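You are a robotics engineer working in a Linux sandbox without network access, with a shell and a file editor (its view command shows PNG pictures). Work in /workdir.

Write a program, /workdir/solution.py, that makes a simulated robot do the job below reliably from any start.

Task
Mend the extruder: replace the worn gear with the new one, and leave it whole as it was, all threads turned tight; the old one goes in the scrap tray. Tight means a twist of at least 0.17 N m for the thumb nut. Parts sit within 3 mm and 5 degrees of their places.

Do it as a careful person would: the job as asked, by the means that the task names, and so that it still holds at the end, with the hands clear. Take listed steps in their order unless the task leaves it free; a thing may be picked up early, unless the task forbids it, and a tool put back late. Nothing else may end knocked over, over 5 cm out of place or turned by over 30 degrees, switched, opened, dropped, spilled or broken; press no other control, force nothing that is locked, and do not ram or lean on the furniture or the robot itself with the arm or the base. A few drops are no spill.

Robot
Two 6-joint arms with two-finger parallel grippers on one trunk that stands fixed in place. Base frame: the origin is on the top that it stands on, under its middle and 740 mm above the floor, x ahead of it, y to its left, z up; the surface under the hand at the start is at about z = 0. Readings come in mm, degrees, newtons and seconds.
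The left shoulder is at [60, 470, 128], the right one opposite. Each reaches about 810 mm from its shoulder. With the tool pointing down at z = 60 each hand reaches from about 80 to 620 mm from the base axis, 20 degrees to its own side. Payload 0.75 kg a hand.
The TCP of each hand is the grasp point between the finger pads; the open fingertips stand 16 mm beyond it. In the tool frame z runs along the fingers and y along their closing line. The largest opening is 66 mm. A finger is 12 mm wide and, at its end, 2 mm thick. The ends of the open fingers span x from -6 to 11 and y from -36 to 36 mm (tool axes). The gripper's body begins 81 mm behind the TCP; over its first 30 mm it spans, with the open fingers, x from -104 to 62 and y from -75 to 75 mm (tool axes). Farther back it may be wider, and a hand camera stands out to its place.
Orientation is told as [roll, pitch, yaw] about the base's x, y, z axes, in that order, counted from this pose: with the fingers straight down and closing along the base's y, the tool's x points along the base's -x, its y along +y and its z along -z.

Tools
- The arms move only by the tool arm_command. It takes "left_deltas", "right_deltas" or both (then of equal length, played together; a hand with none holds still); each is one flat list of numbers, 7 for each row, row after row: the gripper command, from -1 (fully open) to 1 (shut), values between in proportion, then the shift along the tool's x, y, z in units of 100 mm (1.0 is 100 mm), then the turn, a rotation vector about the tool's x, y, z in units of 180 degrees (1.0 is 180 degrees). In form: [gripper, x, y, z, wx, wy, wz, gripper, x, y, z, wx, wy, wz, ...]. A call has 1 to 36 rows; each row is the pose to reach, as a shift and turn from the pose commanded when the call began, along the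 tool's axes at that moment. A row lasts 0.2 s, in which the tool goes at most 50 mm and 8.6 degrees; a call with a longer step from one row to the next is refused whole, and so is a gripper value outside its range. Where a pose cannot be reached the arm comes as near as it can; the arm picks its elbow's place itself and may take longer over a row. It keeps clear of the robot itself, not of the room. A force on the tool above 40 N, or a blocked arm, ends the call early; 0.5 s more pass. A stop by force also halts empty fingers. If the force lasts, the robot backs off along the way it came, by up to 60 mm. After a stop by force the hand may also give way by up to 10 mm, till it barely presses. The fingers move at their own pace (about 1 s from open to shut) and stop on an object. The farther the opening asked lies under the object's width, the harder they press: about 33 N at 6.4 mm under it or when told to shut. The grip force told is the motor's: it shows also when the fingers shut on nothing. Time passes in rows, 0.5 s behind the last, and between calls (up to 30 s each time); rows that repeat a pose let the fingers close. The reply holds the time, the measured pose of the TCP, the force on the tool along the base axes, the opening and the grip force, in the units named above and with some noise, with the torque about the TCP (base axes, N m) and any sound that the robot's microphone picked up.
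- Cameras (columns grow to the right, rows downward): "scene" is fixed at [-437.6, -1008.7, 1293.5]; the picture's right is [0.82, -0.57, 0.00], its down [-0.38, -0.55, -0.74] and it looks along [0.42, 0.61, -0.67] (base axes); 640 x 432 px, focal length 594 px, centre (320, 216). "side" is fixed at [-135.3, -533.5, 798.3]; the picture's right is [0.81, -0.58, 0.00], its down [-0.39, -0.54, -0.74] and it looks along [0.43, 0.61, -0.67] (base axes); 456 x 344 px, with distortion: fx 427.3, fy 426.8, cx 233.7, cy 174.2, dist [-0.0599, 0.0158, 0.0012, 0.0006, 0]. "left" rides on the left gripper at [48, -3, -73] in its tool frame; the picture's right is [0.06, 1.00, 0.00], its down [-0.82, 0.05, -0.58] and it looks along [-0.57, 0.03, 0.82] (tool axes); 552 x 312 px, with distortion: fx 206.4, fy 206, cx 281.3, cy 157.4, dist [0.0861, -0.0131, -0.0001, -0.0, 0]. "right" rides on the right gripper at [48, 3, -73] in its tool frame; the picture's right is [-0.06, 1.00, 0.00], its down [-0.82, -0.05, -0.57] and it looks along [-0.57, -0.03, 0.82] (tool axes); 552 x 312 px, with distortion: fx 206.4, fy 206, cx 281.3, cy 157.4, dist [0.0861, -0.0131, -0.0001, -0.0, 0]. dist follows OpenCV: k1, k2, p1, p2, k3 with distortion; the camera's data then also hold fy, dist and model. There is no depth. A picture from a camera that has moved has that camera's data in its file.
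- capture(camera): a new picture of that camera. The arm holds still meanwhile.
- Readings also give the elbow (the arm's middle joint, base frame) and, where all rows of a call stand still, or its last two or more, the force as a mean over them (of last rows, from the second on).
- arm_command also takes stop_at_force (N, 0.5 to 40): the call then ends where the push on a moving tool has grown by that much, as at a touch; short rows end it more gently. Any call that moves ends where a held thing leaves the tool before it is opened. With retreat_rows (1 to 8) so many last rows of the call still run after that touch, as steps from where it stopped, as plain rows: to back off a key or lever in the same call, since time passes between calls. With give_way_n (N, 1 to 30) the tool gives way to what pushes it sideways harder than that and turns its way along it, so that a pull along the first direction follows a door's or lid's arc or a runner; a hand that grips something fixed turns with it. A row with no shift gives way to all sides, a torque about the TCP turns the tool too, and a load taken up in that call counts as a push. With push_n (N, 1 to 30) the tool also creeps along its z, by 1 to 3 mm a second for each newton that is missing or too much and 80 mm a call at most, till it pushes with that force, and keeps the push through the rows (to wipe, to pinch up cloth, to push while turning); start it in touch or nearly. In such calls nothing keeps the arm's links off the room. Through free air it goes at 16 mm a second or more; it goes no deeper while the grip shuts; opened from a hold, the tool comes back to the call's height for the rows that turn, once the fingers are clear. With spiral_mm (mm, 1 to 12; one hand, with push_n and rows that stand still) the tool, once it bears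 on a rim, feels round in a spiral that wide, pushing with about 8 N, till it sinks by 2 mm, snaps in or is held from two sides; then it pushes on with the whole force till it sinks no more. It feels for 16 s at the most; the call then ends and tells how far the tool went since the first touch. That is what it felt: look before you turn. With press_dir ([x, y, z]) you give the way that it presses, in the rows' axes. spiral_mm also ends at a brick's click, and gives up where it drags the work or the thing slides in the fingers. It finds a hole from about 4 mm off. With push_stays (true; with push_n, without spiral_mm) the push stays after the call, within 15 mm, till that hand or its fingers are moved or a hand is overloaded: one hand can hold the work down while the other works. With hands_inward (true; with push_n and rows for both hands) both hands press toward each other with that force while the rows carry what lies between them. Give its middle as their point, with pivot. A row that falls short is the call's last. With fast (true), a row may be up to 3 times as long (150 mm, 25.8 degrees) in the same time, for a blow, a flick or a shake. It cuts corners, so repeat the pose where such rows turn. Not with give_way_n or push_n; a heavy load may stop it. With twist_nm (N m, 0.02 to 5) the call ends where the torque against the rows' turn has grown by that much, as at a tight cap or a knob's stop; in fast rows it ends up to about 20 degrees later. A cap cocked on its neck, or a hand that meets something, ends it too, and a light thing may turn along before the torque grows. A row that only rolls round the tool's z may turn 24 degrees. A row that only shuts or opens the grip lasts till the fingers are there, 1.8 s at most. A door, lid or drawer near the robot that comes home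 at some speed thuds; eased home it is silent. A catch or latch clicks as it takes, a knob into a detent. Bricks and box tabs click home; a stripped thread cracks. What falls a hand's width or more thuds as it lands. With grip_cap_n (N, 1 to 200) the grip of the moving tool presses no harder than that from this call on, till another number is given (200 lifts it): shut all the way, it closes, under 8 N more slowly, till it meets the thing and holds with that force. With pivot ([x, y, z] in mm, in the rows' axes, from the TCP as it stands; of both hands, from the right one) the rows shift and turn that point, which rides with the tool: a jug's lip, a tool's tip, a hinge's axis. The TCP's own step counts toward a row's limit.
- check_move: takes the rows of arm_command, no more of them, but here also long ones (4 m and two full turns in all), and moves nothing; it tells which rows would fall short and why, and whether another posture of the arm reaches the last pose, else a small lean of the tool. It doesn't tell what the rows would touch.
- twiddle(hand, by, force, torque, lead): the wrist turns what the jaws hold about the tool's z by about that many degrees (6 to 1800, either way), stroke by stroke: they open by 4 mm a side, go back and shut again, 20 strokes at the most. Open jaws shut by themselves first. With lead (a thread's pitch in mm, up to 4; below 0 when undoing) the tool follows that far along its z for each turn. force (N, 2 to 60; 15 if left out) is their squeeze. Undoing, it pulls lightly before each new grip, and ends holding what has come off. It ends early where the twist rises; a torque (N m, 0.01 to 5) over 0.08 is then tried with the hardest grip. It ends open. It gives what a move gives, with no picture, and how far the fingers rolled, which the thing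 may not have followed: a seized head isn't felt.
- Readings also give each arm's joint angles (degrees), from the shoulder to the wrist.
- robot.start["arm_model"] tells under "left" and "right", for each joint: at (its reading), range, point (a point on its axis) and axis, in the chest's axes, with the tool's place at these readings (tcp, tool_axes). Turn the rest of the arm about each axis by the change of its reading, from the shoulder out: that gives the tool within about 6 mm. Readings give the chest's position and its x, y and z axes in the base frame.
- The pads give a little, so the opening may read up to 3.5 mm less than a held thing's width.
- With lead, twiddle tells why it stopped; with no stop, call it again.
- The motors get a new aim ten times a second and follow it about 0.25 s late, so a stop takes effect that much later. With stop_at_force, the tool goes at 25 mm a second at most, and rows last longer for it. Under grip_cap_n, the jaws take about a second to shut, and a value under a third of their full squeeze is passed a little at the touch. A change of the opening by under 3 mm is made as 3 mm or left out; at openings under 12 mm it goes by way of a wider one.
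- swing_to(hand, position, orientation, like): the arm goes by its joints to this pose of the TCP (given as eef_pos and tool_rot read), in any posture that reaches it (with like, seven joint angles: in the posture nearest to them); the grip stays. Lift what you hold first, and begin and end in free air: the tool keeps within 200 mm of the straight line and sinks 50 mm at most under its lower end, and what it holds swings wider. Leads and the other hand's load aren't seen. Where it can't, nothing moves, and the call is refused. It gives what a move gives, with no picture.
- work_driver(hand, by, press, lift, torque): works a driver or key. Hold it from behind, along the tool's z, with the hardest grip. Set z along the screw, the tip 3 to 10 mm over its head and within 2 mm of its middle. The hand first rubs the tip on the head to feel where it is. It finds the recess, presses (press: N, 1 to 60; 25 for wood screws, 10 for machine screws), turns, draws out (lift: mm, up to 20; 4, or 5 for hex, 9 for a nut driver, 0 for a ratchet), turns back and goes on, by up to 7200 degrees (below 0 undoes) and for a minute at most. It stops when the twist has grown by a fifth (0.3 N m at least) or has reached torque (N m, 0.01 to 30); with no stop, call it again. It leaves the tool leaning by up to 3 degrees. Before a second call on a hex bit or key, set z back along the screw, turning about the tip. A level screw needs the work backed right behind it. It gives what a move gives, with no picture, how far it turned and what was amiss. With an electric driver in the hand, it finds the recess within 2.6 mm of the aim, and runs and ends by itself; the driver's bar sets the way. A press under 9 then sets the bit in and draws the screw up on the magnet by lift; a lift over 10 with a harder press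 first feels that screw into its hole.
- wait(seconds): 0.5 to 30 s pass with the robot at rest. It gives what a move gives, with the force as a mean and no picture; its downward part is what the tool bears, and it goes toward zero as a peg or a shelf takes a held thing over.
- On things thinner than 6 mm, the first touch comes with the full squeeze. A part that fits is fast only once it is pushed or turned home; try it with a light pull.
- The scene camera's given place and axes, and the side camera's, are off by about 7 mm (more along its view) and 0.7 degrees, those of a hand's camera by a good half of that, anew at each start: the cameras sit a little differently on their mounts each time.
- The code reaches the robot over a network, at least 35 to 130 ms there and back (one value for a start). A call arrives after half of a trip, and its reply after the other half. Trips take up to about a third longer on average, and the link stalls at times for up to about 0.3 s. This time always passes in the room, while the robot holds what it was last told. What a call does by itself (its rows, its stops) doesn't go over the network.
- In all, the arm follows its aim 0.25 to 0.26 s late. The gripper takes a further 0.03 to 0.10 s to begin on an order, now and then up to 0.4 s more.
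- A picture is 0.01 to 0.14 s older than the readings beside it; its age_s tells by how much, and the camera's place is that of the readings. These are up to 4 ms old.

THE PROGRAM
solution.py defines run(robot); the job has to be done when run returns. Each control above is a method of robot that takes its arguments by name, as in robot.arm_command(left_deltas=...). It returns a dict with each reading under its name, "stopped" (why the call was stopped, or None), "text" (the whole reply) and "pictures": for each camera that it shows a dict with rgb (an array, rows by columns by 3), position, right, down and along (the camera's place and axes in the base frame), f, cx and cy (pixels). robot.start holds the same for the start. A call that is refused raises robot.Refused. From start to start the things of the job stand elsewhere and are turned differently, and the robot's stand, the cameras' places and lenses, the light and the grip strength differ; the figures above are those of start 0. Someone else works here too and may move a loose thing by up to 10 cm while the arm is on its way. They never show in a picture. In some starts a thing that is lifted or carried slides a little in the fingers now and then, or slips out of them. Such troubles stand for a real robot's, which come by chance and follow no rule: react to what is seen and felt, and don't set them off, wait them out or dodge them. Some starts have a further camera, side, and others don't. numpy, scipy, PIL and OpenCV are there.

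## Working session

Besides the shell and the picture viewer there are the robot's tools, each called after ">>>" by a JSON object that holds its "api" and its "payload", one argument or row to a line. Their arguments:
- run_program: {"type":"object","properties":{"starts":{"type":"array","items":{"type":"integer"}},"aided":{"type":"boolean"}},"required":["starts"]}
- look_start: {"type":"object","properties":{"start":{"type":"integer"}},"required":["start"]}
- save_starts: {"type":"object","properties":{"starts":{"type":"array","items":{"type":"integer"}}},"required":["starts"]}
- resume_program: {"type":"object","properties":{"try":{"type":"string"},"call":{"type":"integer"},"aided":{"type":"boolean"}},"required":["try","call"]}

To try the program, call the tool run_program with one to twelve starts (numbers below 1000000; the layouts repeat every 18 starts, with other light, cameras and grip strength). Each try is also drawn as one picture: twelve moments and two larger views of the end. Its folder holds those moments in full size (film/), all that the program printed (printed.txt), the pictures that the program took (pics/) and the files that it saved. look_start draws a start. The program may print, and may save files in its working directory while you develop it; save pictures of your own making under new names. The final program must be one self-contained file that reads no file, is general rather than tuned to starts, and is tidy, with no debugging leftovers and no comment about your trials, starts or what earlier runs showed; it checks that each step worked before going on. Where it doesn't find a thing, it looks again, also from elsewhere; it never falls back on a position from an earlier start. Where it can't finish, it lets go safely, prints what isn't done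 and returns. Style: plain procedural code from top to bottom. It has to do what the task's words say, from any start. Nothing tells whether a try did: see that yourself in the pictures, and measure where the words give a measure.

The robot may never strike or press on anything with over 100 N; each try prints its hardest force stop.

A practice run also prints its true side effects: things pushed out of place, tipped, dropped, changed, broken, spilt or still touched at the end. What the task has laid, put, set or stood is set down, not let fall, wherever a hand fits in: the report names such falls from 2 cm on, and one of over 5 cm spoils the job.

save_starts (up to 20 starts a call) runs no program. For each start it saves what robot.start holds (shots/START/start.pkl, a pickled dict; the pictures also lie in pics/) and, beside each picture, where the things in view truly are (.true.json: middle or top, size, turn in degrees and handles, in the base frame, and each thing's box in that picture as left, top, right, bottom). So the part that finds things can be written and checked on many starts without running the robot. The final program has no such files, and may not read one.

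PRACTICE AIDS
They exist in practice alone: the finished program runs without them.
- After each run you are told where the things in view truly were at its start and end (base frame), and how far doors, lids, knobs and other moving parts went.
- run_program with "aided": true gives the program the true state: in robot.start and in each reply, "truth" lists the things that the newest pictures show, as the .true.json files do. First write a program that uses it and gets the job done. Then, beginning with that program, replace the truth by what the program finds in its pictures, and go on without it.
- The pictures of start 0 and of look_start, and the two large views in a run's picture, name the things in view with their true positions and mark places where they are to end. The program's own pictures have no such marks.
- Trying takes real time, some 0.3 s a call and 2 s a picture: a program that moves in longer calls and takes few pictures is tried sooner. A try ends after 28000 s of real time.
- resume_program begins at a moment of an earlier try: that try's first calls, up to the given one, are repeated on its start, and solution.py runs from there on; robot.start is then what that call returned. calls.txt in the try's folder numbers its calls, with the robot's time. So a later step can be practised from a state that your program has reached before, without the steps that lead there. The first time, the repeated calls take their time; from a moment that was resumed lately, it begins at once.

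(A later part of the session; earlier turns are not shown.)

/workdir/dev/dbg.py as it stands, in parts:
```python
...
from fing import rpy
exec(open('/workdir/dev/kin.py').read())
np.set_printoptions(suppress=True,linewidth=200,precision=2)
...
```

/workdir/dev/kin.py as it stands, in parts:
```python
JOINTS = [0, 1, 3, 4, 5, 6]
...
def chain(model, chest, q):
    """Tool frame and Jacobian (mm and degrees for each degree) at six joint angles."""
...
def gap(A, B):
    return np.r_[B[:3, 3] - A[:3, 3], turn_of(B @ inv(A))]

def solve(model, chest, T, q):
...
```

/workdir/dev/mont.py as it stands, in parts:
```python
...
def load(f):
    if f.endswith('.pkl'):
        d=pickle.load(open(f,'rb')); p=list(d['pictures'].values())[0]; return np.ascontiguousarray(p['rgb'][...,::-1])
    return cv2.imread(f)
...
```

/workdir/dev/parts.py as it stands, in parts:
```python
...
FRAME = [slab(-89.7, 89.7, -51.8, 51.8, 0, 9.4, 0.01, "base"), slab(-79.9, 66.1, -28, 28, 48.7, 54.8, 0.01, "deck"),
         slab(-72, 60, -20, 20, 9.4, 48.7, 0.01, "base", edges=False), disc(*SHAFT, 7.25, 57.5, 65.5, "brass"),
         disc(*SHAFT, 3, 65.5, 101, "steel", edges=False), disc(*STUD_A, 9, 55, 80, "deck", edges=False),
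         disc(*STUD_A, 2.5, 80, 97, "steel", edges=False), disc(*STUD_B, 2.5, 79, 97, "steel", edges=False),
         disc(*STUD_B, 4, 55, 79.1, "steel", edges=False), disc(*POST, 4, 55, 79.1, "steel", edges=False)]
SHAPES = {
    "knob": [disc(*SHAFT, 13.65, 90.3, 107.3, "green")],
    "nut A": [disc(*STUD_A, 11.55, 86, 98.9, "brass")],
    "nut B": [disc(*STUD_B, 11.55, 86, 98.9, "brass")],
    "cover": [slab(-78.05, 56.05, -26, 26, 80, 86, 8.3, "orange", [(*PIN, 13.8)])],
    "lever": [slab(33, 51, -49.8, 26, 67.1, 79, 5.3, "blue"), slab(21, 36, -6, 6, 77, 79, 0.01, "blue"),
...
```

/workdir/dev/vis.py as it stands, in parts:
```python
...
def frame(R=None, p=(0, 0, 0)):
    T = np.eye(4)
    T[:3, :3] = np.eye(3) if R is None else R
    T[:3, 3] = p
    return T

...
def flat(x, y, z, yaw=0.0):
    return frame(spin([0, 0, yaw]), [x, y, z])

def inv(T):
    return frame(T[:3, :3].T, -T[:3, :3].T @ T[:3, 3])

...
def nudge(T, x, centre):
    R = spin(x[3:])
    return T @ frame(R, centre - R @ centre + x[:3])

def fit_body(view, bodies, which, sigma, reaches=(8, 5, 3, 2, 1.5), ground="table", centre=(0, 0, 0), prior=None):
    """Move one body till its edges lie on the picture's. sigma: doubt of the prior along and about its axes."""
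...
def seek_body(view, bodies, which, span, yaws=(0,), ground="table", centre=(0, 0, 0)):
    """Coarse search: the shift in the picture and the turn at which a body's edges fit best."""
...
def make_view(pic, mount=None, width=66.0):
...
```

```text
truly, at the end (base frame, mm): extruder middle [302.0, 88.0, 50.0], turned -155.0 degrees; new gear middle [359.0, 382.0, 15.0], turned -121.0 degrees; idler lever middle [267.0, 85.0, 73.0], turned -155.0 degrees; extruder cover middle [312.0, 93.0, 83.0], turned -155.0 degrees; thumb nut middle [362.0, 116.0, 93.0], turned -155.0 degrees; thumb nut middle [271.0, 56.0, 92.0], turned -155.0 degrees; feed knob middle [325.0, 99.0, 99.0], turned -155.0 degrees; worn gear middle [296.0, 85.0, 68.0], turned -155.0 degrees; extruder tray top [280.0, -179.0, 4.0], turned -116.0 degrees; extruder spares tray middle [386.0, 397.0, 8.0], turned -121.0 degrees; scrap tray middle [280.0, -179.0, 8.0], turned -116.0 degrees; extruder leaflet middle [552.0, 44.0, 133.0], turned -95.0 degrees
#6 l arm_ tip [ -1.7  -1.6 171.9] F [-7.0, 10.2, -5.1] Mz -0.01 w 66.0 0.1   
  v2 ex [] 
#8 l arm_ tip [ -2.   -0.3 133.9] F [0.5, -0.3, 5.1] Mz -0.01 w 66.0 0.0   
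  v3 ex [] 
#10 l arm_ tip [-41.3  -1.9 129. ] F [-8.0, 9.3, -3.2] Mz -0.01 w 66.0 0.0   
  v4 ex [] 
#12 l arm_ tip [ 41.5   8.9 129.2] F [-3.4, 6.3, -1.0] Mz -0.01 w 66.0 0.0   
  v5 ex [] 
#14 l arm_ tip [  0.4  28.3 129.7] F [-7.2, 12.1, -2.9] Mz 0.04 w 66.0 0.1   
  v6 ex [] 
#16 l arm_ tip [  0.5   1.3 122.6] F [7.9, -13.3, 0.6] Mz 0.02 w 66.0 0.1   
  v7 ex [] 
#18 l arm_ tip [  0.5   0.6 123. ] F [7.1, -11.3, 0.7] Mz 0.02 w 66.0 0.0   
  v8 ex [] 
#20 l arm_ tip [  0.3   1.2 122.9] F [6.7, -13.3, 1.5] Mz 0.06 w 66.0 0.0   
  v9 ex [] 
#22 l arm_ tip [  0.3   0.2 140.4] F [0.1, 0.0, -5.5] Mz -0.02 w 66.0 0.0   
  v10 ex [] 
#24 l arm_ tip [  0.1   1.5 128.7] F [4.5, -8.0, 3.1] Mz 0.0 w 66.0 0.1   
  v11 ex [] 
#26 l arm_ tip [  0.3 -78.1 126.4] F [7.1, -11.1, 0.3] Mz 0.02 w 66.0 0.1   
  v12 ex [] 
#28 l arm_ tip [ -0.3 -97.8  64.7] F [0.7, -0.7, 3.3] Mz 0.03 w 66.0 0.0   
  v13 ex [] 
#30 l arm_ tip [ -0.4 -99.7 126.5] F [0.5, -1.0, -5.8] Mz -0.02 w 66.0 0.1   
#31 l arm_ tip [-203.  -244.4  159.6] F [-7.1, 2.1, -3.8] Mz -0.02 w 66.0 0.0   
  v14 new gear [] 
#33 l arm_ tip [-205.6 -242.6   93.3] F [-0.1, -1.3, 4.3] Mz 0.01 w 66.0 0.0   
  v15 new gear [] 
#35 l arm_ tip [-205.2 -242.4   91.8] F [0.2, 0.6, 2.8] Mz -0.06 w 66.0 0.0   
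  v16 new gear [] 
#37 l arm_ tip [-206.9 -241.2   44.7] F [-0.1, -0.5, 3.5] Mz -0.07 w 66.0 0.0   
  v17 new gear [] 
#39 l arm_ tip [-206.  -242.4   41.1] F [0.6, 0.2, 2.3] Mz -0.04 w 66.0 0.0   
  v18 new gear [] 
#41 l arm_ tip [-205.3 -244.1  152. ] F [1.8, -0.4, -5.9] Mz 0.04 w 66.0 0.0   
  v19 new gear [] 
#43 l arm_ tip [ -58.8 -241.   250.4] F [1.5, -0.2, -4.9] Mz -0.02 w 66.0 0.0   
  v20 rest [] 
#45 r arm_ tip [136.7 234.3 161.7] F [-5.3, -6.0, -2.0] Mz 0.0 w 66.0 0.0   
  v21 scrap tray [] 
#47 r arm_ tip [132.  231.9  95.5] F [0.3, 1.4, 3.9] Mz -0.01 w 66.0 0.0   
  v22 scrap tray [] 
#49 r arm_ tip [132.8 232.   93.1] F [-0.6, -0.1, 2.3] Mz -0.01 w 66.0 0.0   
  v23 scrap tray [] 
#51 r arm_ tip [132.1 231.8  45. ] F [1.1, 1.3, 5.0] Mz 0.01 w 66.0 0.1   
  v24 scrap tray [] 
#53 r arm_ tip [132.  231.4  43.6] F [1.7, 0.9, 3.4] Mz 0.1 w 66.0 0.1   
  v25 scrap tray [] 
#55 r arm_ tip [136.7 233.  151.8] F [-0.1, 1.8, -5.9] Mz 0.07 w 66.0 0.0   
  v26 scrap tray [] 
#57 r arm_ tip [224.9 356.8 250.3] F [1.4, 1.8, -2.4] Mz -0.01 w 66.0 0.1
```

```bash
cd /workdir; nproc; free -g | head -2; ls runs
```

```text
2
               total        used        free      shared  buff/cache   available
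Mem:               3           0           3           0           0           3
002_start1
003_start0
004_start0
005_start0
006_start0
007_start0
008_start0
009_start0
010_start0
011_start0
012_start0
013_start0
014_start1
014_start10
014_start14
014_start17
014_start2
014_start3
014_start4
014_start5
014_start6
014_start7
014_start8
014_start9
```

```bash
cd /workdir
cat > dev/ld.py <<'EOF'
import sys,glob,pickle,os;sys.path.insert(0,'/workdir/dev')
from dbg import *;from mont import mont
exec(open('/workdir/dev/parts.py').read())
def views(run,start):
    out=[]
    for f in sorted(glob.glob(f'/workdir/runs/{run:03d}_start{start}/v*.pkl')):
        d=pickle.load(open(f,'rb'));v=make_view(d['pic'],d['mount'],d['width']);v['d']=d;v['k']=int(f[-7:-4])
        if os.path.exists(f.replace('/v0','/r0')): v['r']=pickle.load(open(f.replace('/v0','/r0'),'rb'))
        out.append(v)
    return out
STARTS=[1,2,3,4,5,6,7,8,9,10,14,17]
def start(s): return pickle.load(open(f'/workdir/runs/014_start{s}/start.pkl','rb'))
EOF
cat > dev/t8.py <<'EOF'
from ld import *
from scipy.optimize import least_squares
sh=FRAME+[s for n in ['knob','nut A','nut B','cover','lever','worn gear'] for s in SHAPES[n]]
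D={}
for s in STARTS:
    st=start(s)
    for h in ('left','right'):
        V=[v for v in views(14,s) if v['d']['tag']=='ex' and v['d']['hand']==h];rows=[]
        for v in V:
            d=v['d'];T=inv(d['read']@d['mount'])@d['place']
            T1,_=seek_body(v,[(sh,T)],0,40,(-6,-3,0,3,6),centre=(0,0,70))
            f=fit_body(v,[(sh,T1)],0,[10,10,10,5,5,5],(8,5,3,2,1.5,1.5),centre=(0,0,70))
            Tt=d['place']@inv(f['T'])@inv(d['mount'])
            q=solve(st['arm_model'][h],np.array(st['chest position']),d['read'],np.array(v['r'][h+'_joint angles'])[JOINTS])
            rows.append(dict(k=v['k'],T=f['T'],good=f['good'],count=f['count'],sd=f['sd'],q=q,read=d['read'],mount=d['mount'],place=d['place'],F=v['r'][h+'_wrist_force'],M=v['r'][h+'_moment'],g=gap(d['read'],Tt)))
        if rows:
            D[s,h]=rows;G=np.array([r['g'] for r in rows if r['good']>.5])
            print(s,h,'good',np.array([r['good'] for r in rows]).round(1),'mean',G.mean(0).round(1),'sd',G.std(0).round(1))
pickle.dump(D,open('e14.pkl','wb'))
EOF
cd dev && time python3 t8.py
```

```text
1 left good [0.9 0.8 0.8 0.9 0.8 0.7 0.9 0.8 0.8 0.8 0.8 0.7] mean [ 3.4  3.8 -0.6  1.6  0.1 -0.3] sd [0.5 0.3 0.4 0.2 0.2 0.1]
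2 left good [0.9 0.8 0.8 0.8 0.9 0.8 0.8 0.8 0.8 0.7 0.8 0.7] mean [ 2.5  5.8 -1.8  2.3  0.3 -1.5] sd [0.5 0.7 0.3 0.1 0.3 0.1]
3 left good [0.8 0.8 0.8 0.9 0.8 0.8 0.8 0.8 0.8 0.8 0.8 0.7] mean [-2.6 -5.1 -0.5 -1.1 -1.6 -2.6] sd [0.6 0.3 0.2 0.2 0.2 0.1]
4 left good [0.8 0.8 0.8 0.4 0.9 0.8 0.8 0.8 0.8 0.8 0.8 0.7] mean [-2.1 -8.4  0.3 -0.8 -3.6 -3.6] sd [0.4 0.4 0.2 0.3 0.2 0.3]
5 left good [0.9 0.8 0.8 0.8 0.9 0.7 0.9 0.8 0.7 0.8 0.8 0.7] mean [2.8 4.1 1.2 1.1 0.2 1.1] sd [0.3 0.3 0.4 0.2 0.3 0.1]
5 right good [0.9 0.8 0.8 0.8 0.7 0.9 0.8 0.8 0.8] mean [ 0.2 -1.   3.2  0.7  1.   3.3] sd [0.2 0.2 0.3 0.2 0.2 0.1]
6 left good [0.9 0.8 0.8 0.9 0.8 0.8 0.9 0.8 0.8 0.8 0.8 0.7] mean [-1.3 -5.5 -0.8 -0.7 -2.3 -2.1] sd [0.3 0.6 0.3 0.2 0.2 0.1]
7 left good [0.8 0.8 0.8 0.8 0.9 0.8 0.8 0.8 0.8 0.8 0.8 0.7] mean [ 8.7  7.5  0.6  4.3 -2.  -4.4] sd [1.  0.2 0.3 0.3 0.4 0.4]
8 left good [0.9 0.8 0.8 0.9 0.9 0.4 0.7 0.8 0.6 0.8 0.8 0.7] mean [-4.8 -8.5 -1.6 -2.5 -1.8  0.4] sd [0.3 0.4 0.3 0.2 0.2 0.1]
9 left good [0.8 0.8 0.8 0.8 0.8 0.9 0.8 0.8 0.8 0.8 0.8 0.7] mean [-3.2 -4.2 -0.2 -1.6 -0.7 -2.1] sd [0.4 0.3 0.2 0.1 0.3 0.1]
10 left good [0.9 0.8 0.8 0.9 0.8 0.8 0.8 0.8 0.8 0.8 0.7] mean [ 0.2  1.1 -0.7 -0.1  0.4 -2.8] sd [0.2 0.3 0.2 0.2 0.2 0. ]
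14 right good [0.8 0.8 0.8 0.9 0.9 0.8 0.9 0.8 0.9 0.8 0.8 0.7] mean [ 1.4 -4.6  1.3  0.   1.6 -7. ] sd [0.3 0.1 0.3 0.2 0.2 0.1]
17 left good [0.9 0.8 0.9 0.8 0.8 0.8 0.9 0.8 0.8 0.8 0.7 0.7] mean [ 1.1  3.3 -0.   0.2  1.3  2.3] sd [0.3 0.1 0.2 0.3 0.1 0.1]
real	1m1.513s
user	1m0.211s
sys	0m0.643s
```

```bash
cd /workdir/dev && cat > t9.py <<'EOF'
from ld import *
from scipy.optimize import least_squares
D=pickle.load(open('e14.pkl','rb'));RR=[];XX=[];TT=[]
for (s,h),rows in D.items():
    st=start(s);m=st['arm_model'][h];ch=np.array(st['chest position']);rows=[r for r in rows if r['good']>.55]
    def res(x,raw=False):
        out=[]
        for r in rows:
            tool=frame(p=x[15:18])@chain(m,ch,r['q']+x[:6])[0];pl=r['place']@flat(x[12],x[13],0,x[14])
            true=pl@inv(r['T'])@inv(nudge(r['mount'],x[6:12],inv(r['mount'])[:3,3]))
            out.append(gap(tool,true))
        if raw: return np.array(out)
        return np.r_[(np.array(out)/[.3,.3,.3,.15,.15,.1]).ravel(),x/np.array([1,1,1,3,3,3,.5,.5,.5,.5,.5,.5,.3,.3,.3,3,3,3])]
    x=least_squares(res,np.zeros(18)).x;R=res(x,True);RR.append(R);XX.append(x)
    print(s,h[0],'bias',x[:6].round(1),'mount',x[6:12].round(1),'off',x[15:].round(1),'res',R.std(0).round(2))
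    for r,e in zip(rows,R):
        J=chain(m,ch,r['q'])[1];F=np.array(r['F']);M=np.array(r['M'])+np.cross([0,0,.2],F);tau=-(np.degrees(J[:3]).T@F/1000+J[3:].T@M)
        TT.append(np.r_[tau,np.linalg.solve(J,e)])
print(np.vstack(RR).std(0),np.sqrt((np.array(XX)**2).mean(0)).round(2))
TT=np.array(TT);print('tau sd',TT[:,:6].std(0),'dq sd',TT[:,6:].std(0));print(np.corrcoef(TT.T)[:6,6:].round(2))
EOF
python3 t9.py
```

```text
1 l bias [ 0.3  0.5 -0.4 -0.6  1.7  0.4] mount [ 0.  -0.1 -0.  -0.3 -0.2 -0.1] off [4.7 0.3 0.3] res [0.18 0.11 0.24 0.09 0.15 0.06]
2 l bias [ 0.3  0.   0.3 -1.2  1.9 -0.6] mount [ 0.  -0.1 -0.  -0.2 -0.2 -0.1] off [ 6.2 -1.3  0. ] res [0.22 0.13 0.29 0.05 0.14 0.05]
3 l bias [ 0.6  0.1  0.3 -0.9 -1.9 -1.8] mount [ 0.1 -0.1 -0.1 -0.3 -0.2 -0.1] off [-3.   0.4  1.7] res [0.12 0.21 0.24 0.07 0.08 0.05]
4 l bias [ 1.5  0.2 -0.5 -2.9 -2.  -1.7] mount [ 0.  -0.1  0.  -0.2 -0.2 -0.1] off [-4.3  1.1 -1.3] res [0.15 0.16 0.23 0.07 0.14 0.05]
5 l bias [-0.1  0.2 -0.5 -0.4  1.7  1.1] mount [ 0.1 -0.1 -0.1 -0.4 -0.1 -0.1] off [ 2.1 -0.6  0.5] res [0.13 0.21 0.34 0.11 0.14 0.06]
5 r bias [-0.3 -0.3  0.   1.4  0.1 -3. ] mount [ 0.  -0.1 -0.1 -0.3  0.2  0. ] off [ 2.1 -1.   0.3] res [0.16 0.1  0.3  0.07 0.06 0.07]
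6 l bias [ 0.4  0.2 -0.1 -1.3 -1.8 -1.7] mount [ 0.  -0.  -0.  -0.3 -0.2 -0.1] off [-6.5 -1.   0.4] res [0.17 0.12 0.29 0.08 0.09 0.05]
7 l bias [ 0.9  0.3 -0.3 -4.   3.1 -2.3] mount [ 0.2 -0.2 -0.1 -0.3 -0.3 -0.1] off [ 6.8 -4.1  0.1] res [0.1  0.13 0.21 0.09 0.11 0.06]
8 l bias [ 0.8  0.1  0.3 -0.  -3.2  1. ] mount [-0.   0.  -0.  -0.3 -0.1 -0.1] off [-5.9  3.2  0.4] res [0.17 0.2  0.4  0.08 0.13 0.05]
9 l bias [-0.  -0.2  0.3  0.1 -1.6 -2.4] mount [ 0.1 -0.2 -0.1 -0.2 -0.2 -0.1] off [-4.8 -0.6  0. ] res [0.19 0.13 0.28 0.05 0.11 0.06]
10 l bias [ 0.2  0.3 -0.   0.3  0.1 -2.5] mount [ 0.1 -0.1 -0.1 -0.3 -0.2 -0.1] off [2.1 1.8 0.7] res [0.15 0.14 0.13 0.05 0.07 0.04]
14 r bias [-0.9 -0.2  0.1  1.6  1.   5.9] mount [-0.1  0.1  0.  -0.2  0.1  0.2] off [ 1.7 -0.2  0.1] res [0.11 0.09 0.3  0.07 0.12 0.03]
17 l bias [-0.5  0.1  0.1  0.9  0.9  1.6] mount [ 0.  -0.  -0.1 -0.3 -0.1 -0.1] off [ 1.9 -0.2  1. ] res [0.09 0.1  0.23 0.15 0.11 0.04]
[0.15 0.15 0.27 0.08 0.12 0.05] [0.66 0.23 0.29 1.61 1.85 2.42 0.08 0.1  0.08 0.29 0.19 0.12 0.02 0.04 0.24 4.41 1.67 0.71]
tau sd [0.22 1.93 1.04 0.07 0.27 0.03] dq sd [0.06 0.17 0.34 0.11 0.23 0.1 ]
[[ 0.02 -0.    0.02 -0.02 -0.06  0.05]
 [ 0.06  0.05  0.02 -0.13 -0.09  0.27]
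 [-0.12 -0.03  0.03  0.11 -0.02 -0.12]
 [-0.07  0.11 -0.13  0.09  0.13 -0.12]
 [ 0.05  0.02 -0.02 -0.09  0.    0.12]
 [-0.23 -0.1   0.08  0.22 -0.01 -0.2 ]]
```

```bash
cd /workdir; ls; ls dev; cat dev/build.sh; wc -l dev/*.py
```

```text
__pycache__
dev
lay.py
pics
runs
shots
solution.py
start0
S6.pkl
arm.py
avg.py
base.py
build.sh
bundle.py
dbg.py
e14.pkl
fing.pkl
fing.py
fing2.py
hooks.py
kin.py
ld.py
mont.py
p1.pkl
parts.py
plot.py
rect.py
show.py
t1.py
t2.py
t3.py
t4.py
t5.py
t6.py
t7.py
t8.py
t9.py
vis.py
x1.py
x2.py
x3.py
#!/bin/bash
cd /workdir; cat dev/vis.py dev/kin.py dev/parts.py dev/arm.py dev/hooks.py "$@" > solution.py; python3 -m py_compile solution.py
  121 dev/arm.py
   17 dev/avg.py
   30 dev/base.py
   36 dev/bundle.py
   32 dev/dbg.py
   22 dev/fing.py
   70 dev/fing2.py
   19 dev/hooks.py
   29 dev/kin.py
   12 dev/ld.py
   22 dev/mont.py
   19 dev/parts.py
   15 dev/plot.py
   10 dev/rect.py
   11 dev/show.py
   15 dev/t1.py
   21 dev/t2.py
   16 dev/t3.py
   16 dev/t4.py
   10 dev/t5.py
    5 dev/t6.py
   25 dev/t7.py
   19 dev/t8.py
   20 dev/t9.py
  315 dev/vis.py
   28 dev/x1.py
   69 dev/x2.py
   28 dev/x3.py
 1052 total
```

```bash
cd /workdir; cat dev/vis.py
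```

```text
import numpy as np, cv2
from scipy.ndimage import gaussian_filter1d
from scipy.spatial.transform import Rotation as Rot

# ---------------------------------------------------------------- frames

def frame(R=None, p=(0, 0, 0)):
    T = np.eye(4)
    T[:3, :3] = np.eye(3) if R is None else R
    T[:3, 3] = p
    return T

def spin(w):
    return Rot.from_rotvec(np.asarray(w, float), degrees=True).as_matrix()

def turn_of(R):
    return Rot.from_matrix(R[:3, :3]).as_rotvec(degrees=True)

def flat(x, y, z, yaw=0.0):
    return frame(spin([0, 0, yaw]), [x, y, z])

def inv(T):
    return frame(T[:3, :3].T, -T[:3, :3].T @ T[:3, 3])

def carry(T, P):
    return np.asarray(P, float) @ T[:3, :3].T + T[:3, 3]

def unit(v):
    return v / (np.linalg.norm(v, axis=-1, keepdims=True) + 1e-12)

def pixels(pic, xy):
    k1, k2, p1, p2, k3 = pic.get("dist", (0, 0, 0, 0, 0))
    x, y = xy[..., 0], xy[..., 1]
    r2 = np.minimum(x * x + y * y, 3.0)
    k = 1 + r2 * (k1 + r2 * (k2 + r2 * k3))
    u = x * k + 2 * p1 * x * y + p2 * (r2 + 2 * x * x)
    v = y * k + p1 * (r2 + 2 * y * y) + 2 * p2 * x * y
    return np.stack([pic["f"] * u + pic["cx"], pic.get("fy", pic["f"]) * v + pic["cy"]], -1)

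def plane(Q):
    return Q[..., :2] / np.maximum(Q[..., 2:], 5.0)

def sample(img, uv):
    uv = uv.astype(np.float32)
    return cv2.remap(img, uv[..., 0], uv[..., 1], cv2.INTER_LINEAR, borderMode=cv2.BORDER_REPLICATE)

# ---------------------------------------------------------------- shapes

TONES = {"table": (170, 140, 100), "base": (62, 63, 66), "deck": (108, 108, 112), "black": (20, 20, 20),
         "orange": (185, 85, 28), "green": (45, 125, 50), "brass": (170, 125, 40), "blue": (35, 70, 150),
         "steel": (150, 148, 148), "white": (195, 188, 182), "brown": (95, 75, 55), "tray": (105, 105, 110),
         "red": (165, 35, 35)}

def slab(x0, x1, y0, y1, z0, z1, r, tone, holes=(), edges=True):
    return dict(c=np.array([x0 + x1, y0 + y1]) / 2, h=np.array([x1 - x0, y1 - y0]) / 2 - r, r=r, z=(z0, z1),
                tone=tone, holes=holes, edges=edges)

def disc(x, y, r, z0, z1, tone, holes=(), edges=True):
    return slab(x - r, x + r, y - r, y + r, z0, z1, r, tone, holes, edges)

def inside(s, xy):
    q = np.maximum(np.abs(xy - s["c"]) - s["h"], 0)
    ok = (q * q).sum(-1) <= s["r"] ** 2
    for x, y, r in s["holes"]:
        ok &= (xy[..., 0] - x) ** 2 + (xy[..., 1] - y) ** 2 > r * r
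    return ok

def rim_pattern(s, gap):
    """Places round a slab: the corner or side that each lies on, and its outward normal."""
    place, normal = [], []
    for k in range(4):
        corner = np.array([(1, 1), (-1, 1), (-1, -1), (1, -1)][k], float)
        before = np.array([(1, -1), (1, 1), (-1, 1), (-1, -1)][k], float)
        n = int(np.linalg.norm((corner - before) * s["h"]) / gap)
        for t in (np.arange(n) + 0.5) / max(n, 1):
            place.append(before + t * (corner - before))
            normal.append(k * np.pi / 2)
        n = int(round(s["r"] * np.pi / 2 / gap * 1.5))
        for t in (np.arange(n) + 0.5) / max(n, 1):
            place.append(corner)
            normal.append((k + t) * np.pi / 2)
    return np.array(place).reshape(-1, 2), np.c_[np.cos(normal), np.sin(normal)]

def outline(s, eye, gap, like=None):
    like = like or s
    place, normal = rim_pattern(like, gap)
    rings = [(s["c"] + place * s["h"] + s["r"] * normal, normal)]
    for (x, y, r), (_, _, r0) in zip(s["holes"], like["holes"]):
        a = np.linspace(0, 2 * np.pi, int(9 * r0 / gap) + 4, endpoint=False)
        n = np.c_[np.cos(a), np.sin(a)]
        rings.append(([x, y] + r * n, n))
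    P, D = [], []
    for xy, n in rings:
        for z in s["z"]:
            P.append(np.c_[xy, np.full(len(xy), z)])
            D.append(np.c_[-n[:, 1], n[:, 0], np.zeros(len(n))])
    count = int((like["z"][1] - like["z"][0]) / gap * 1.5)
    zs = np.linspace(*s["z"], count + 2)[1:-1]
    for corner in {tuple(np.array(k) * (like["h"] > 0.01)) for k in ((1, 1), (-1, 1), (-1, -1), (1, -1))}:
        c = s["c"] + corner * s["h"]
        d = eye[:2] - c
        for side in (-1, 1):
            a = np.arctan2(d[1], d[0]) + side * np.arccos(min(1, s["r"] / (np.hypot(*d) + 1e-9)))
            P.append(np.c_[np.tile(c + s["r"] * np.array([np.cos(a), np.sin(a)]), (count, 1)), zs])
            D.append(np.tile([0, 0, 1.0], (count, 1)))
    return np.vstack(P), np.vstack(D)

def cast(bodies, xy):
    """Which face each sight line meets first: twice the slab's number, plus one for its side; -2 for none."""
    rays = np.c_[xy, np.ones(len(xy))]
    best, label, k = np.full(len(xy), 1e9), np.full(len(xy), -2), 0
    for shape, T in bodies:
        eye, d = inv(T)[:3, 3], rays @ T[:3, :3]
        dz = np.where(np.abs(d[:, 2]) < 1e-6, 1e-6, d[:, 2])
        for s in shape:
            mid = np.r_[s["c"], np.mean(s["z"])] - eye
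            reach = np.linalg.norm(np.r_[s["h"] + s["r"], (s["z"][1] - s["z"][0]) / 2])
            near = np.flatnonzero(np.linalg.norm(np.cross(unit(d), mid), axis=1) < reach)
            zs = np.linspace(s["z"][1], s["z"][0], int((s["z"][1] - s["z"][0]) / 1.5) + 2)
            t = (zs - eye[2]) / dz[near, None]
            t = np.where(inside(s, eye[:2] + t[..., None] * d[near, None, :2]) & (t > 0), t, 1e9)
            first, depth = t.argmin(1), t.min(1)
            hit = depth < best[near]
            best[near[hit]], label[near[hit]] = depth[hit], 2 * k + (first[hit] > 0)
            k += 1
    return label

def model_edges(view, bodies, which, ground="table", gap=None, keep=False):
    """The clean, visible edges of one body, with the colour step that each should show."""
    shape, T = bodies[which]
    pic, eye = view["pic"], inv(T)[:3, 3]
    px = 1.0 / pic["f"]
    slabs = [s for b, _ in bodies for s in b]
    first = sum(len(b) for b, _ in bodies[:which])
    P, D, own = [], [], []
    for k, s in enumerate(shape):
        if s["edges"]:
            g = gap or 4.5 * px * np.linalg.norm(np.r_[s["c"], s["z"][1]] - eye)
            p, d = outline(s, eye, g)
            P.append(p), D.append(d), own.append(np.full(len(p), first + k))
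    P, D, own = np.vstack(P), np.vstack(D), np.concatenate(own)
    index = np.arange(len(P))
    Q = carry(T, P)
    xy = plane(Q)
    along = unit(plane(carry(T, P + 0.05 * D)) - xy)
    n = np.c_[along[:, 1], -along[:, 0]]
    ok = (Q[:, 2] > 20) & (np.abs(xy) < 1.5).all(1)
    ok &= sample(view["free"], pixels(pic, xy)[None])[0] > 0.99
    index, P, own, xy, n = index[ok], P[ok], own[ok], xy[ok], n[ok]
    probes = np.array([-2.4, -0.5, 0.5, 2.4])
    L = cast(bodies, (xy[:, None] + probes[:, None] * px * n[:, None]).reshape(-1, 2)).reshape(-1, 4)
    tone = np.log(np.array([TONES[s["tone"]] for s in slabs] + [TONES[ground]], float))
    look = tone[L // 2] - 0.4 * (L % 2)[..., None]
    step = look[:, 2] - look[:, 1]
    ok = (L[:, 1] != L[:, 2]) & ((L[:, 1] // 2 == own) | (L[:, 2] // 2 == own))
    ok &= (np.abs(look[:, 0] - look[:, 1]).max(1) < 0.1) & (np.abs(look[:, 3] - look[:, 2]).max(1) < 0.1)
    ok &= np.linalg.norm(step, axis=1) > 0.5
    return dict(P=P[ok], n=n[ok], step=step[ok], own=own[ok] - first, index=index[ok], faces=L[ok])

def edge_scores(view, xy, n, step, offsets):
    pic = view["pic"]
    along = np.c_[-n[:, 1], n[:, 0]] / pic["f"]
    line = xy[:, None] + offsets[:, None] * n[:, None] / pic["f"]
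    profile = np.mean([sample(view["rgb"], pixels(pic, line + k * along[:, None])) for k in (-1, 0, 1)], 0)
    dx = offsets[1] - offsets[0]
    slope = gaussian_filter1d(profile, 0.6 / dx, axis=1, order=1, mode="nearest") / dx
    g = slope / (profile + 12)
    grey = g.mean(2, keepdims=True)
    g = g - 0.55 * grey
    want = unit(step - 0.55 * step.mean(1, keepdims=True))
    match = (g * want[:, None]).sum(2)
    score = np.maximum(match, 0) ** 2 / (np.linalg.norm(g, axis=2) + 1e-6)
    return score * sample(view["free"], pixels(pic, line)), slope, profile

def find_edges(view, xy, n, step, reach):
    """For each model edge, how far along its normal (px) the picture has it, and how clearly."""
    offsets = np.arange(-reach - 2.5, reach + 2.51, 0.25)
    score, slope, profile = edge_scores(view, xy, n, step, offsets)
    rows = np.arange(len(xy))
    i = (np.sqrt(score) * np.exp(-0.5 * (offsets / (1.2 * reach)) ** 2))[:, 10:-10].argmax(1) + 10
    strength = score[rows, i]
    seen = unit(profile[rows, i + 6] - profile[rows, i - 6])
    rise = (slope * seen[:, None]).sum(2)
    j = i - 4 + rise[rows[:, None], i[:, None] + np.arange(-4, 5)].argmax(1)
    a, b, c = rise[rows, j - 2], rise[rows, j], rise[rows, j + 2]
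    shift = offsets[j] + 0.25 * np.clip((a - c) / np.minimum(a - 2 * b + c, -1e-6), -1, 1)
    weight = np.clip((strength - 0.02) / 0.05, 0, 1) * np.clip(b / 12, 0, 1) * (np.abs(j - i) < 4)
    return shift, weight

def nudge(T, x, centre):
    R = spin(x[3:])
    return T @ frame(R, centre - R @ centre + x[:3])

def fit_body(view, bodies, which, sigma, reaches=(8, 5, 3, 2, 1.5), ground="table", centre=(0, 0, 0), prior=None):
    """Move one body till its edges lie on the picture's. sigma: doubt of the prior along and about its axes."""
    shape, T0 = bodies[which]
    bodies, f, centre = list(bodies), view["pic"]["f"], np.array(centre, float)
    x = np.zeros(6)
    if prior is not None:
        change = inv(prior) @ T0
        x, T0 = np.r_[carry(change, centre) - centre, turn_of(change)], prior
    W = np.diag(1 / np.array(sigma, float) ** 2)
    out = dict(T=nudge(T0, x, centre), good=0.0, count=0, sd=np.array(sigma, float))
    for reach in reaches:
        bodies[which] = (shape, nudge(T0, x, centre))
        e = model_edges(view, bodies, which, ground)
        if len(e["P"]) < 8:
            return dict(out, good=0.0, count=0)
        across = lambda y: f * (plane(carry(nudge(T0, y, centre), e["P"])) * e["n"]).sum(1)
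        shift, weight = find_edges(view, plane(carry(bodies[which][1], e["P"])), e["n"], e["step"], reach)
        target = across(x) + shift
        J = np.array([(across(x + 0.01 * d) - across(x)) / 0.01 for d in np.eye(6)]).T
        for scale in np.geomspace(reach, max(0.4, reach / 5), 6):
            r = target - across(x)
            w = weight / (1 + (r / scale) ** 2) ** 2 / max(0.6, scale) ** 2
            H = J.T @ (J * w[:, None]) + W
            x = x + np.linalg.solve(H, J.T @ (w * r) - W @ x)
        r = target - across(x)
        hit = (np.abs(r) < 0.8) & (weight > 0.2)
        out = dict(T=nudge(T0, x, centre), good=hit.mean(), count=int(hit.sum()), x=x,
                   sd=np.sqrt(np.diag(np.linalg.inv(H))), e=e, r=r, hit=hit, weight=weight)
    return out

def seek_body(view, bodies, which, span, yaws=(0,), ground="table", centre=(0, 0, 0)):
    """Coarse search: the shift in the picture and the turn at which a body's edges fit best."""
    shape, T0 = bodies[which]
    bodies, pic, centre = list(bodies), view["pic"], np.array(centre, float)
    best = (-1.0, T0)
    soft = cv2.GaussianBlur(view["log"], (0, 0), 1.3)
    soft = soft - 0.55 * soft.mean(2, keepdims=True)
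    grad = np.stack([cv2.Sobel(soft, cv2.CV_32F, 1, 0), cv2.Sobel(soft, cv2.CV_32F, 0, 1)], 2) / 8
    grad = grad * view["free"][..., None, None]
    grad = (grad / (np.sqrt((grad ** 2).sum((2, 3), keepdims=True)) + 0.03)).reshape(*soft.shape[:2], 6)
    grad = np.pad(grad, ((span, span), (span, span), (0, 0)))
    for yaw in yaws:
        T = nudge(T0, np.array([0, 0, 0, 0, 0, yaw], float), centre)
        bodies[which] = (shape, T)
        e = model_edges(view, bodies, which, ground)
        if len(e["P"]) < 8:
            continue
        uv = np.round(pixels(pic, plane(carry(T, e["P"])))).astype(int)
        want = unit(e["step"] - 0.55 * e["step"].mean(1, keepdims=True))
        want = (e["n"][:, :, None] * want[:, None]).reshape(-1, 6).astype(np.float32)
        score = sum(np.maximum(grad[v:v + 2 * span + 1, u:u + 2 * span + 1] @ w, 0) ** 2
                    for (u, v), w in zip(uv, want)) / (len(uv) + 10)
        v, u = np.unravel_index(score.argmax(), score.shape)
        if score[v, u] > best[0]:
            mid = carry(T, e["P"]).mean(0)
            xy = plane(mid)
            scale = (pixels(pic, xy + 0.001) - pixels(pic, xy - 0.001)) / 0.002
            best = (score[v, u], frame(p=np.r_[(np.array([u, v]) - span) / scale * mid[2], 0]) @ T)
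    return best[1], best[0]

FINGER = np.array([[8.75, 0.1, 16.4], [-1.3, -0.1, 16.0], [15.55, 16.7, -19.3], [-18.15, 4.6, -29.1]])

def make_view(pic, mount=None, width=66.0):
    rgb = np.asarray(pic["rgb"], np.float32)
    free = np.zeros(rgb.shape[:2], np.uint8)
    free[3:-3, 3:-3] = 1
    if mount is not None:
        for side in (-1, 1):
            a, b, c, d = FINGER * [1, side, 1] + [0, side * width / 2, 0]
            hub = np.array([21, side * (width / 2 + 8), -38.0])
            path = [b + 1.4 * (d - b), b, a, a + 0.8 * (c - a), hub, hub + [0, side * 45, 0]]
            path = np.vstack([np.linspace(p, q, 12) for p, q in zip(path, path[1:])])
            uv = np.clip(pixels(pic, plane(carry(inv(mount), path))), -900, 1500)
            edge = pic["cx"] + side * 900
            uv = np.vstack([uv, [edge, uv[-1, 1]], [edge, 900], [uv[0, 0], 900]])
            cv2.fillPoly(free, [np.round(uv).astype(np.int32)], 0)
        free = cv2.erode(free, np.ones((5, 5), np.uint8))
    return dict(pic=pic, rgb=rgb, log=np.log(rgb + 12), free=free.astype(np.float32))

def finger_edges(width):
    P, D, out = [], [], []
    for side in (-1, 1):
        V = FINGER * [1, side, 1] + [0, side * width / 2, 0]
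        for a, b, t, sign in ((0, 2, np.linspace(0.04, 0.7, 22), side), (0, 1, np.linspace(0.15, 0.85, 10), -side),
                              (1, 3, np.linspace(0.04, 0.8, 26), -side)):
            P.append(V[a] + t[:, None] * (V[b] - V[a]))
            D.append(np.tile(sign * unit(V[b] - V[a]), (len(t), 1)))
    return np.vstack(P), np.vstack(D)

def fit_mount(pics, guess):
    """The camera's true place on the hand, from the outline of the fingers in (picture, opening) pairs."""
    views = [(make_view(pic), *finger_edges(width)) for pic, width in pics]
    W = np.diag(1 / np.array([4, 4, 4, 0.5, 0.5, 0.5]) ** 2)
    seen = lambda x, P: plane(carry(inv(nudge(guess, x, np.zeros(3))), P))
    step = np.tile([1.8, 1.6, 1.3], (len(views[0][1]), 1))

    def normals(x, P, D):
        along = unit(seen(x, P + 0.05 * D) - seen(x, P))
        return np.c_[along[:, 1], -along[:, 0]]

    view, P, D = views[0]
    f, n, x = view["pic"]["f"], normals(np.zeros(6), P, D), np.zeros(6)
    offsets = np.arange(-60, 60.1, 0.5)
    score = gaussian_filter1d(np.sqrt(edge_scores(view, seen(x, P), n, step, offsets)[0]), 3, axis=1)
    grid = np.stack(np.meshgrid(*[np.arange(-12, 12.1, 1.0)] * 3), -1).reshape(-1, 3)
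    Q = carry(inv(guess), P)
    shift = f * ((plane(Q - grid[:, None]) - plane(Q)) * n).sum(2)
    x[:3] = grid[score[np.arange(len(P)), np.clip(np.round(2 * shift + 120), 0, 240).astype(int)].sum(1).argmax()]
    for reach in (4, 3, 2, 1.5):
        normal = [normals(x, P, D) for _, P, D in views]
        across = lambda y: np.concatenate([f * (seen(y, P) * n).sum(1) for (_, P, _), n in zip(views, normal)])
        shift, weight = np.hstack([find_edges(v, seen(x, P), n, step, reach) for (v, P, _), n in zip(views, normal)])
        target = across(x) + shift
        J = np.array([(across(x + 0.01 * d) - across(x)) / 0.01 for d in np.eye(6)]).T
        for scale in np.geomspace(reach, 0.4, 5):
            r = target - across(x)
            w = weight / (1 + (r / scale) ** 2) ** 2 / 0.3 ** 2
            x = x + np.linalg.solve(J.T @ (J * w[:, None]) + W, J.T @ (w * r) - W @ x)
    return nudge(guess, x, np.zeros(3)), np.mean((np.abs(target - across(x)) < 0.6) & (weight > 0.2))

def camera_frame(pic):
    return frame(Rot.from_matrix(np.c_[pic["right"], pic["down"], pic["along"]]).as_matrix(), pic["position"])
```

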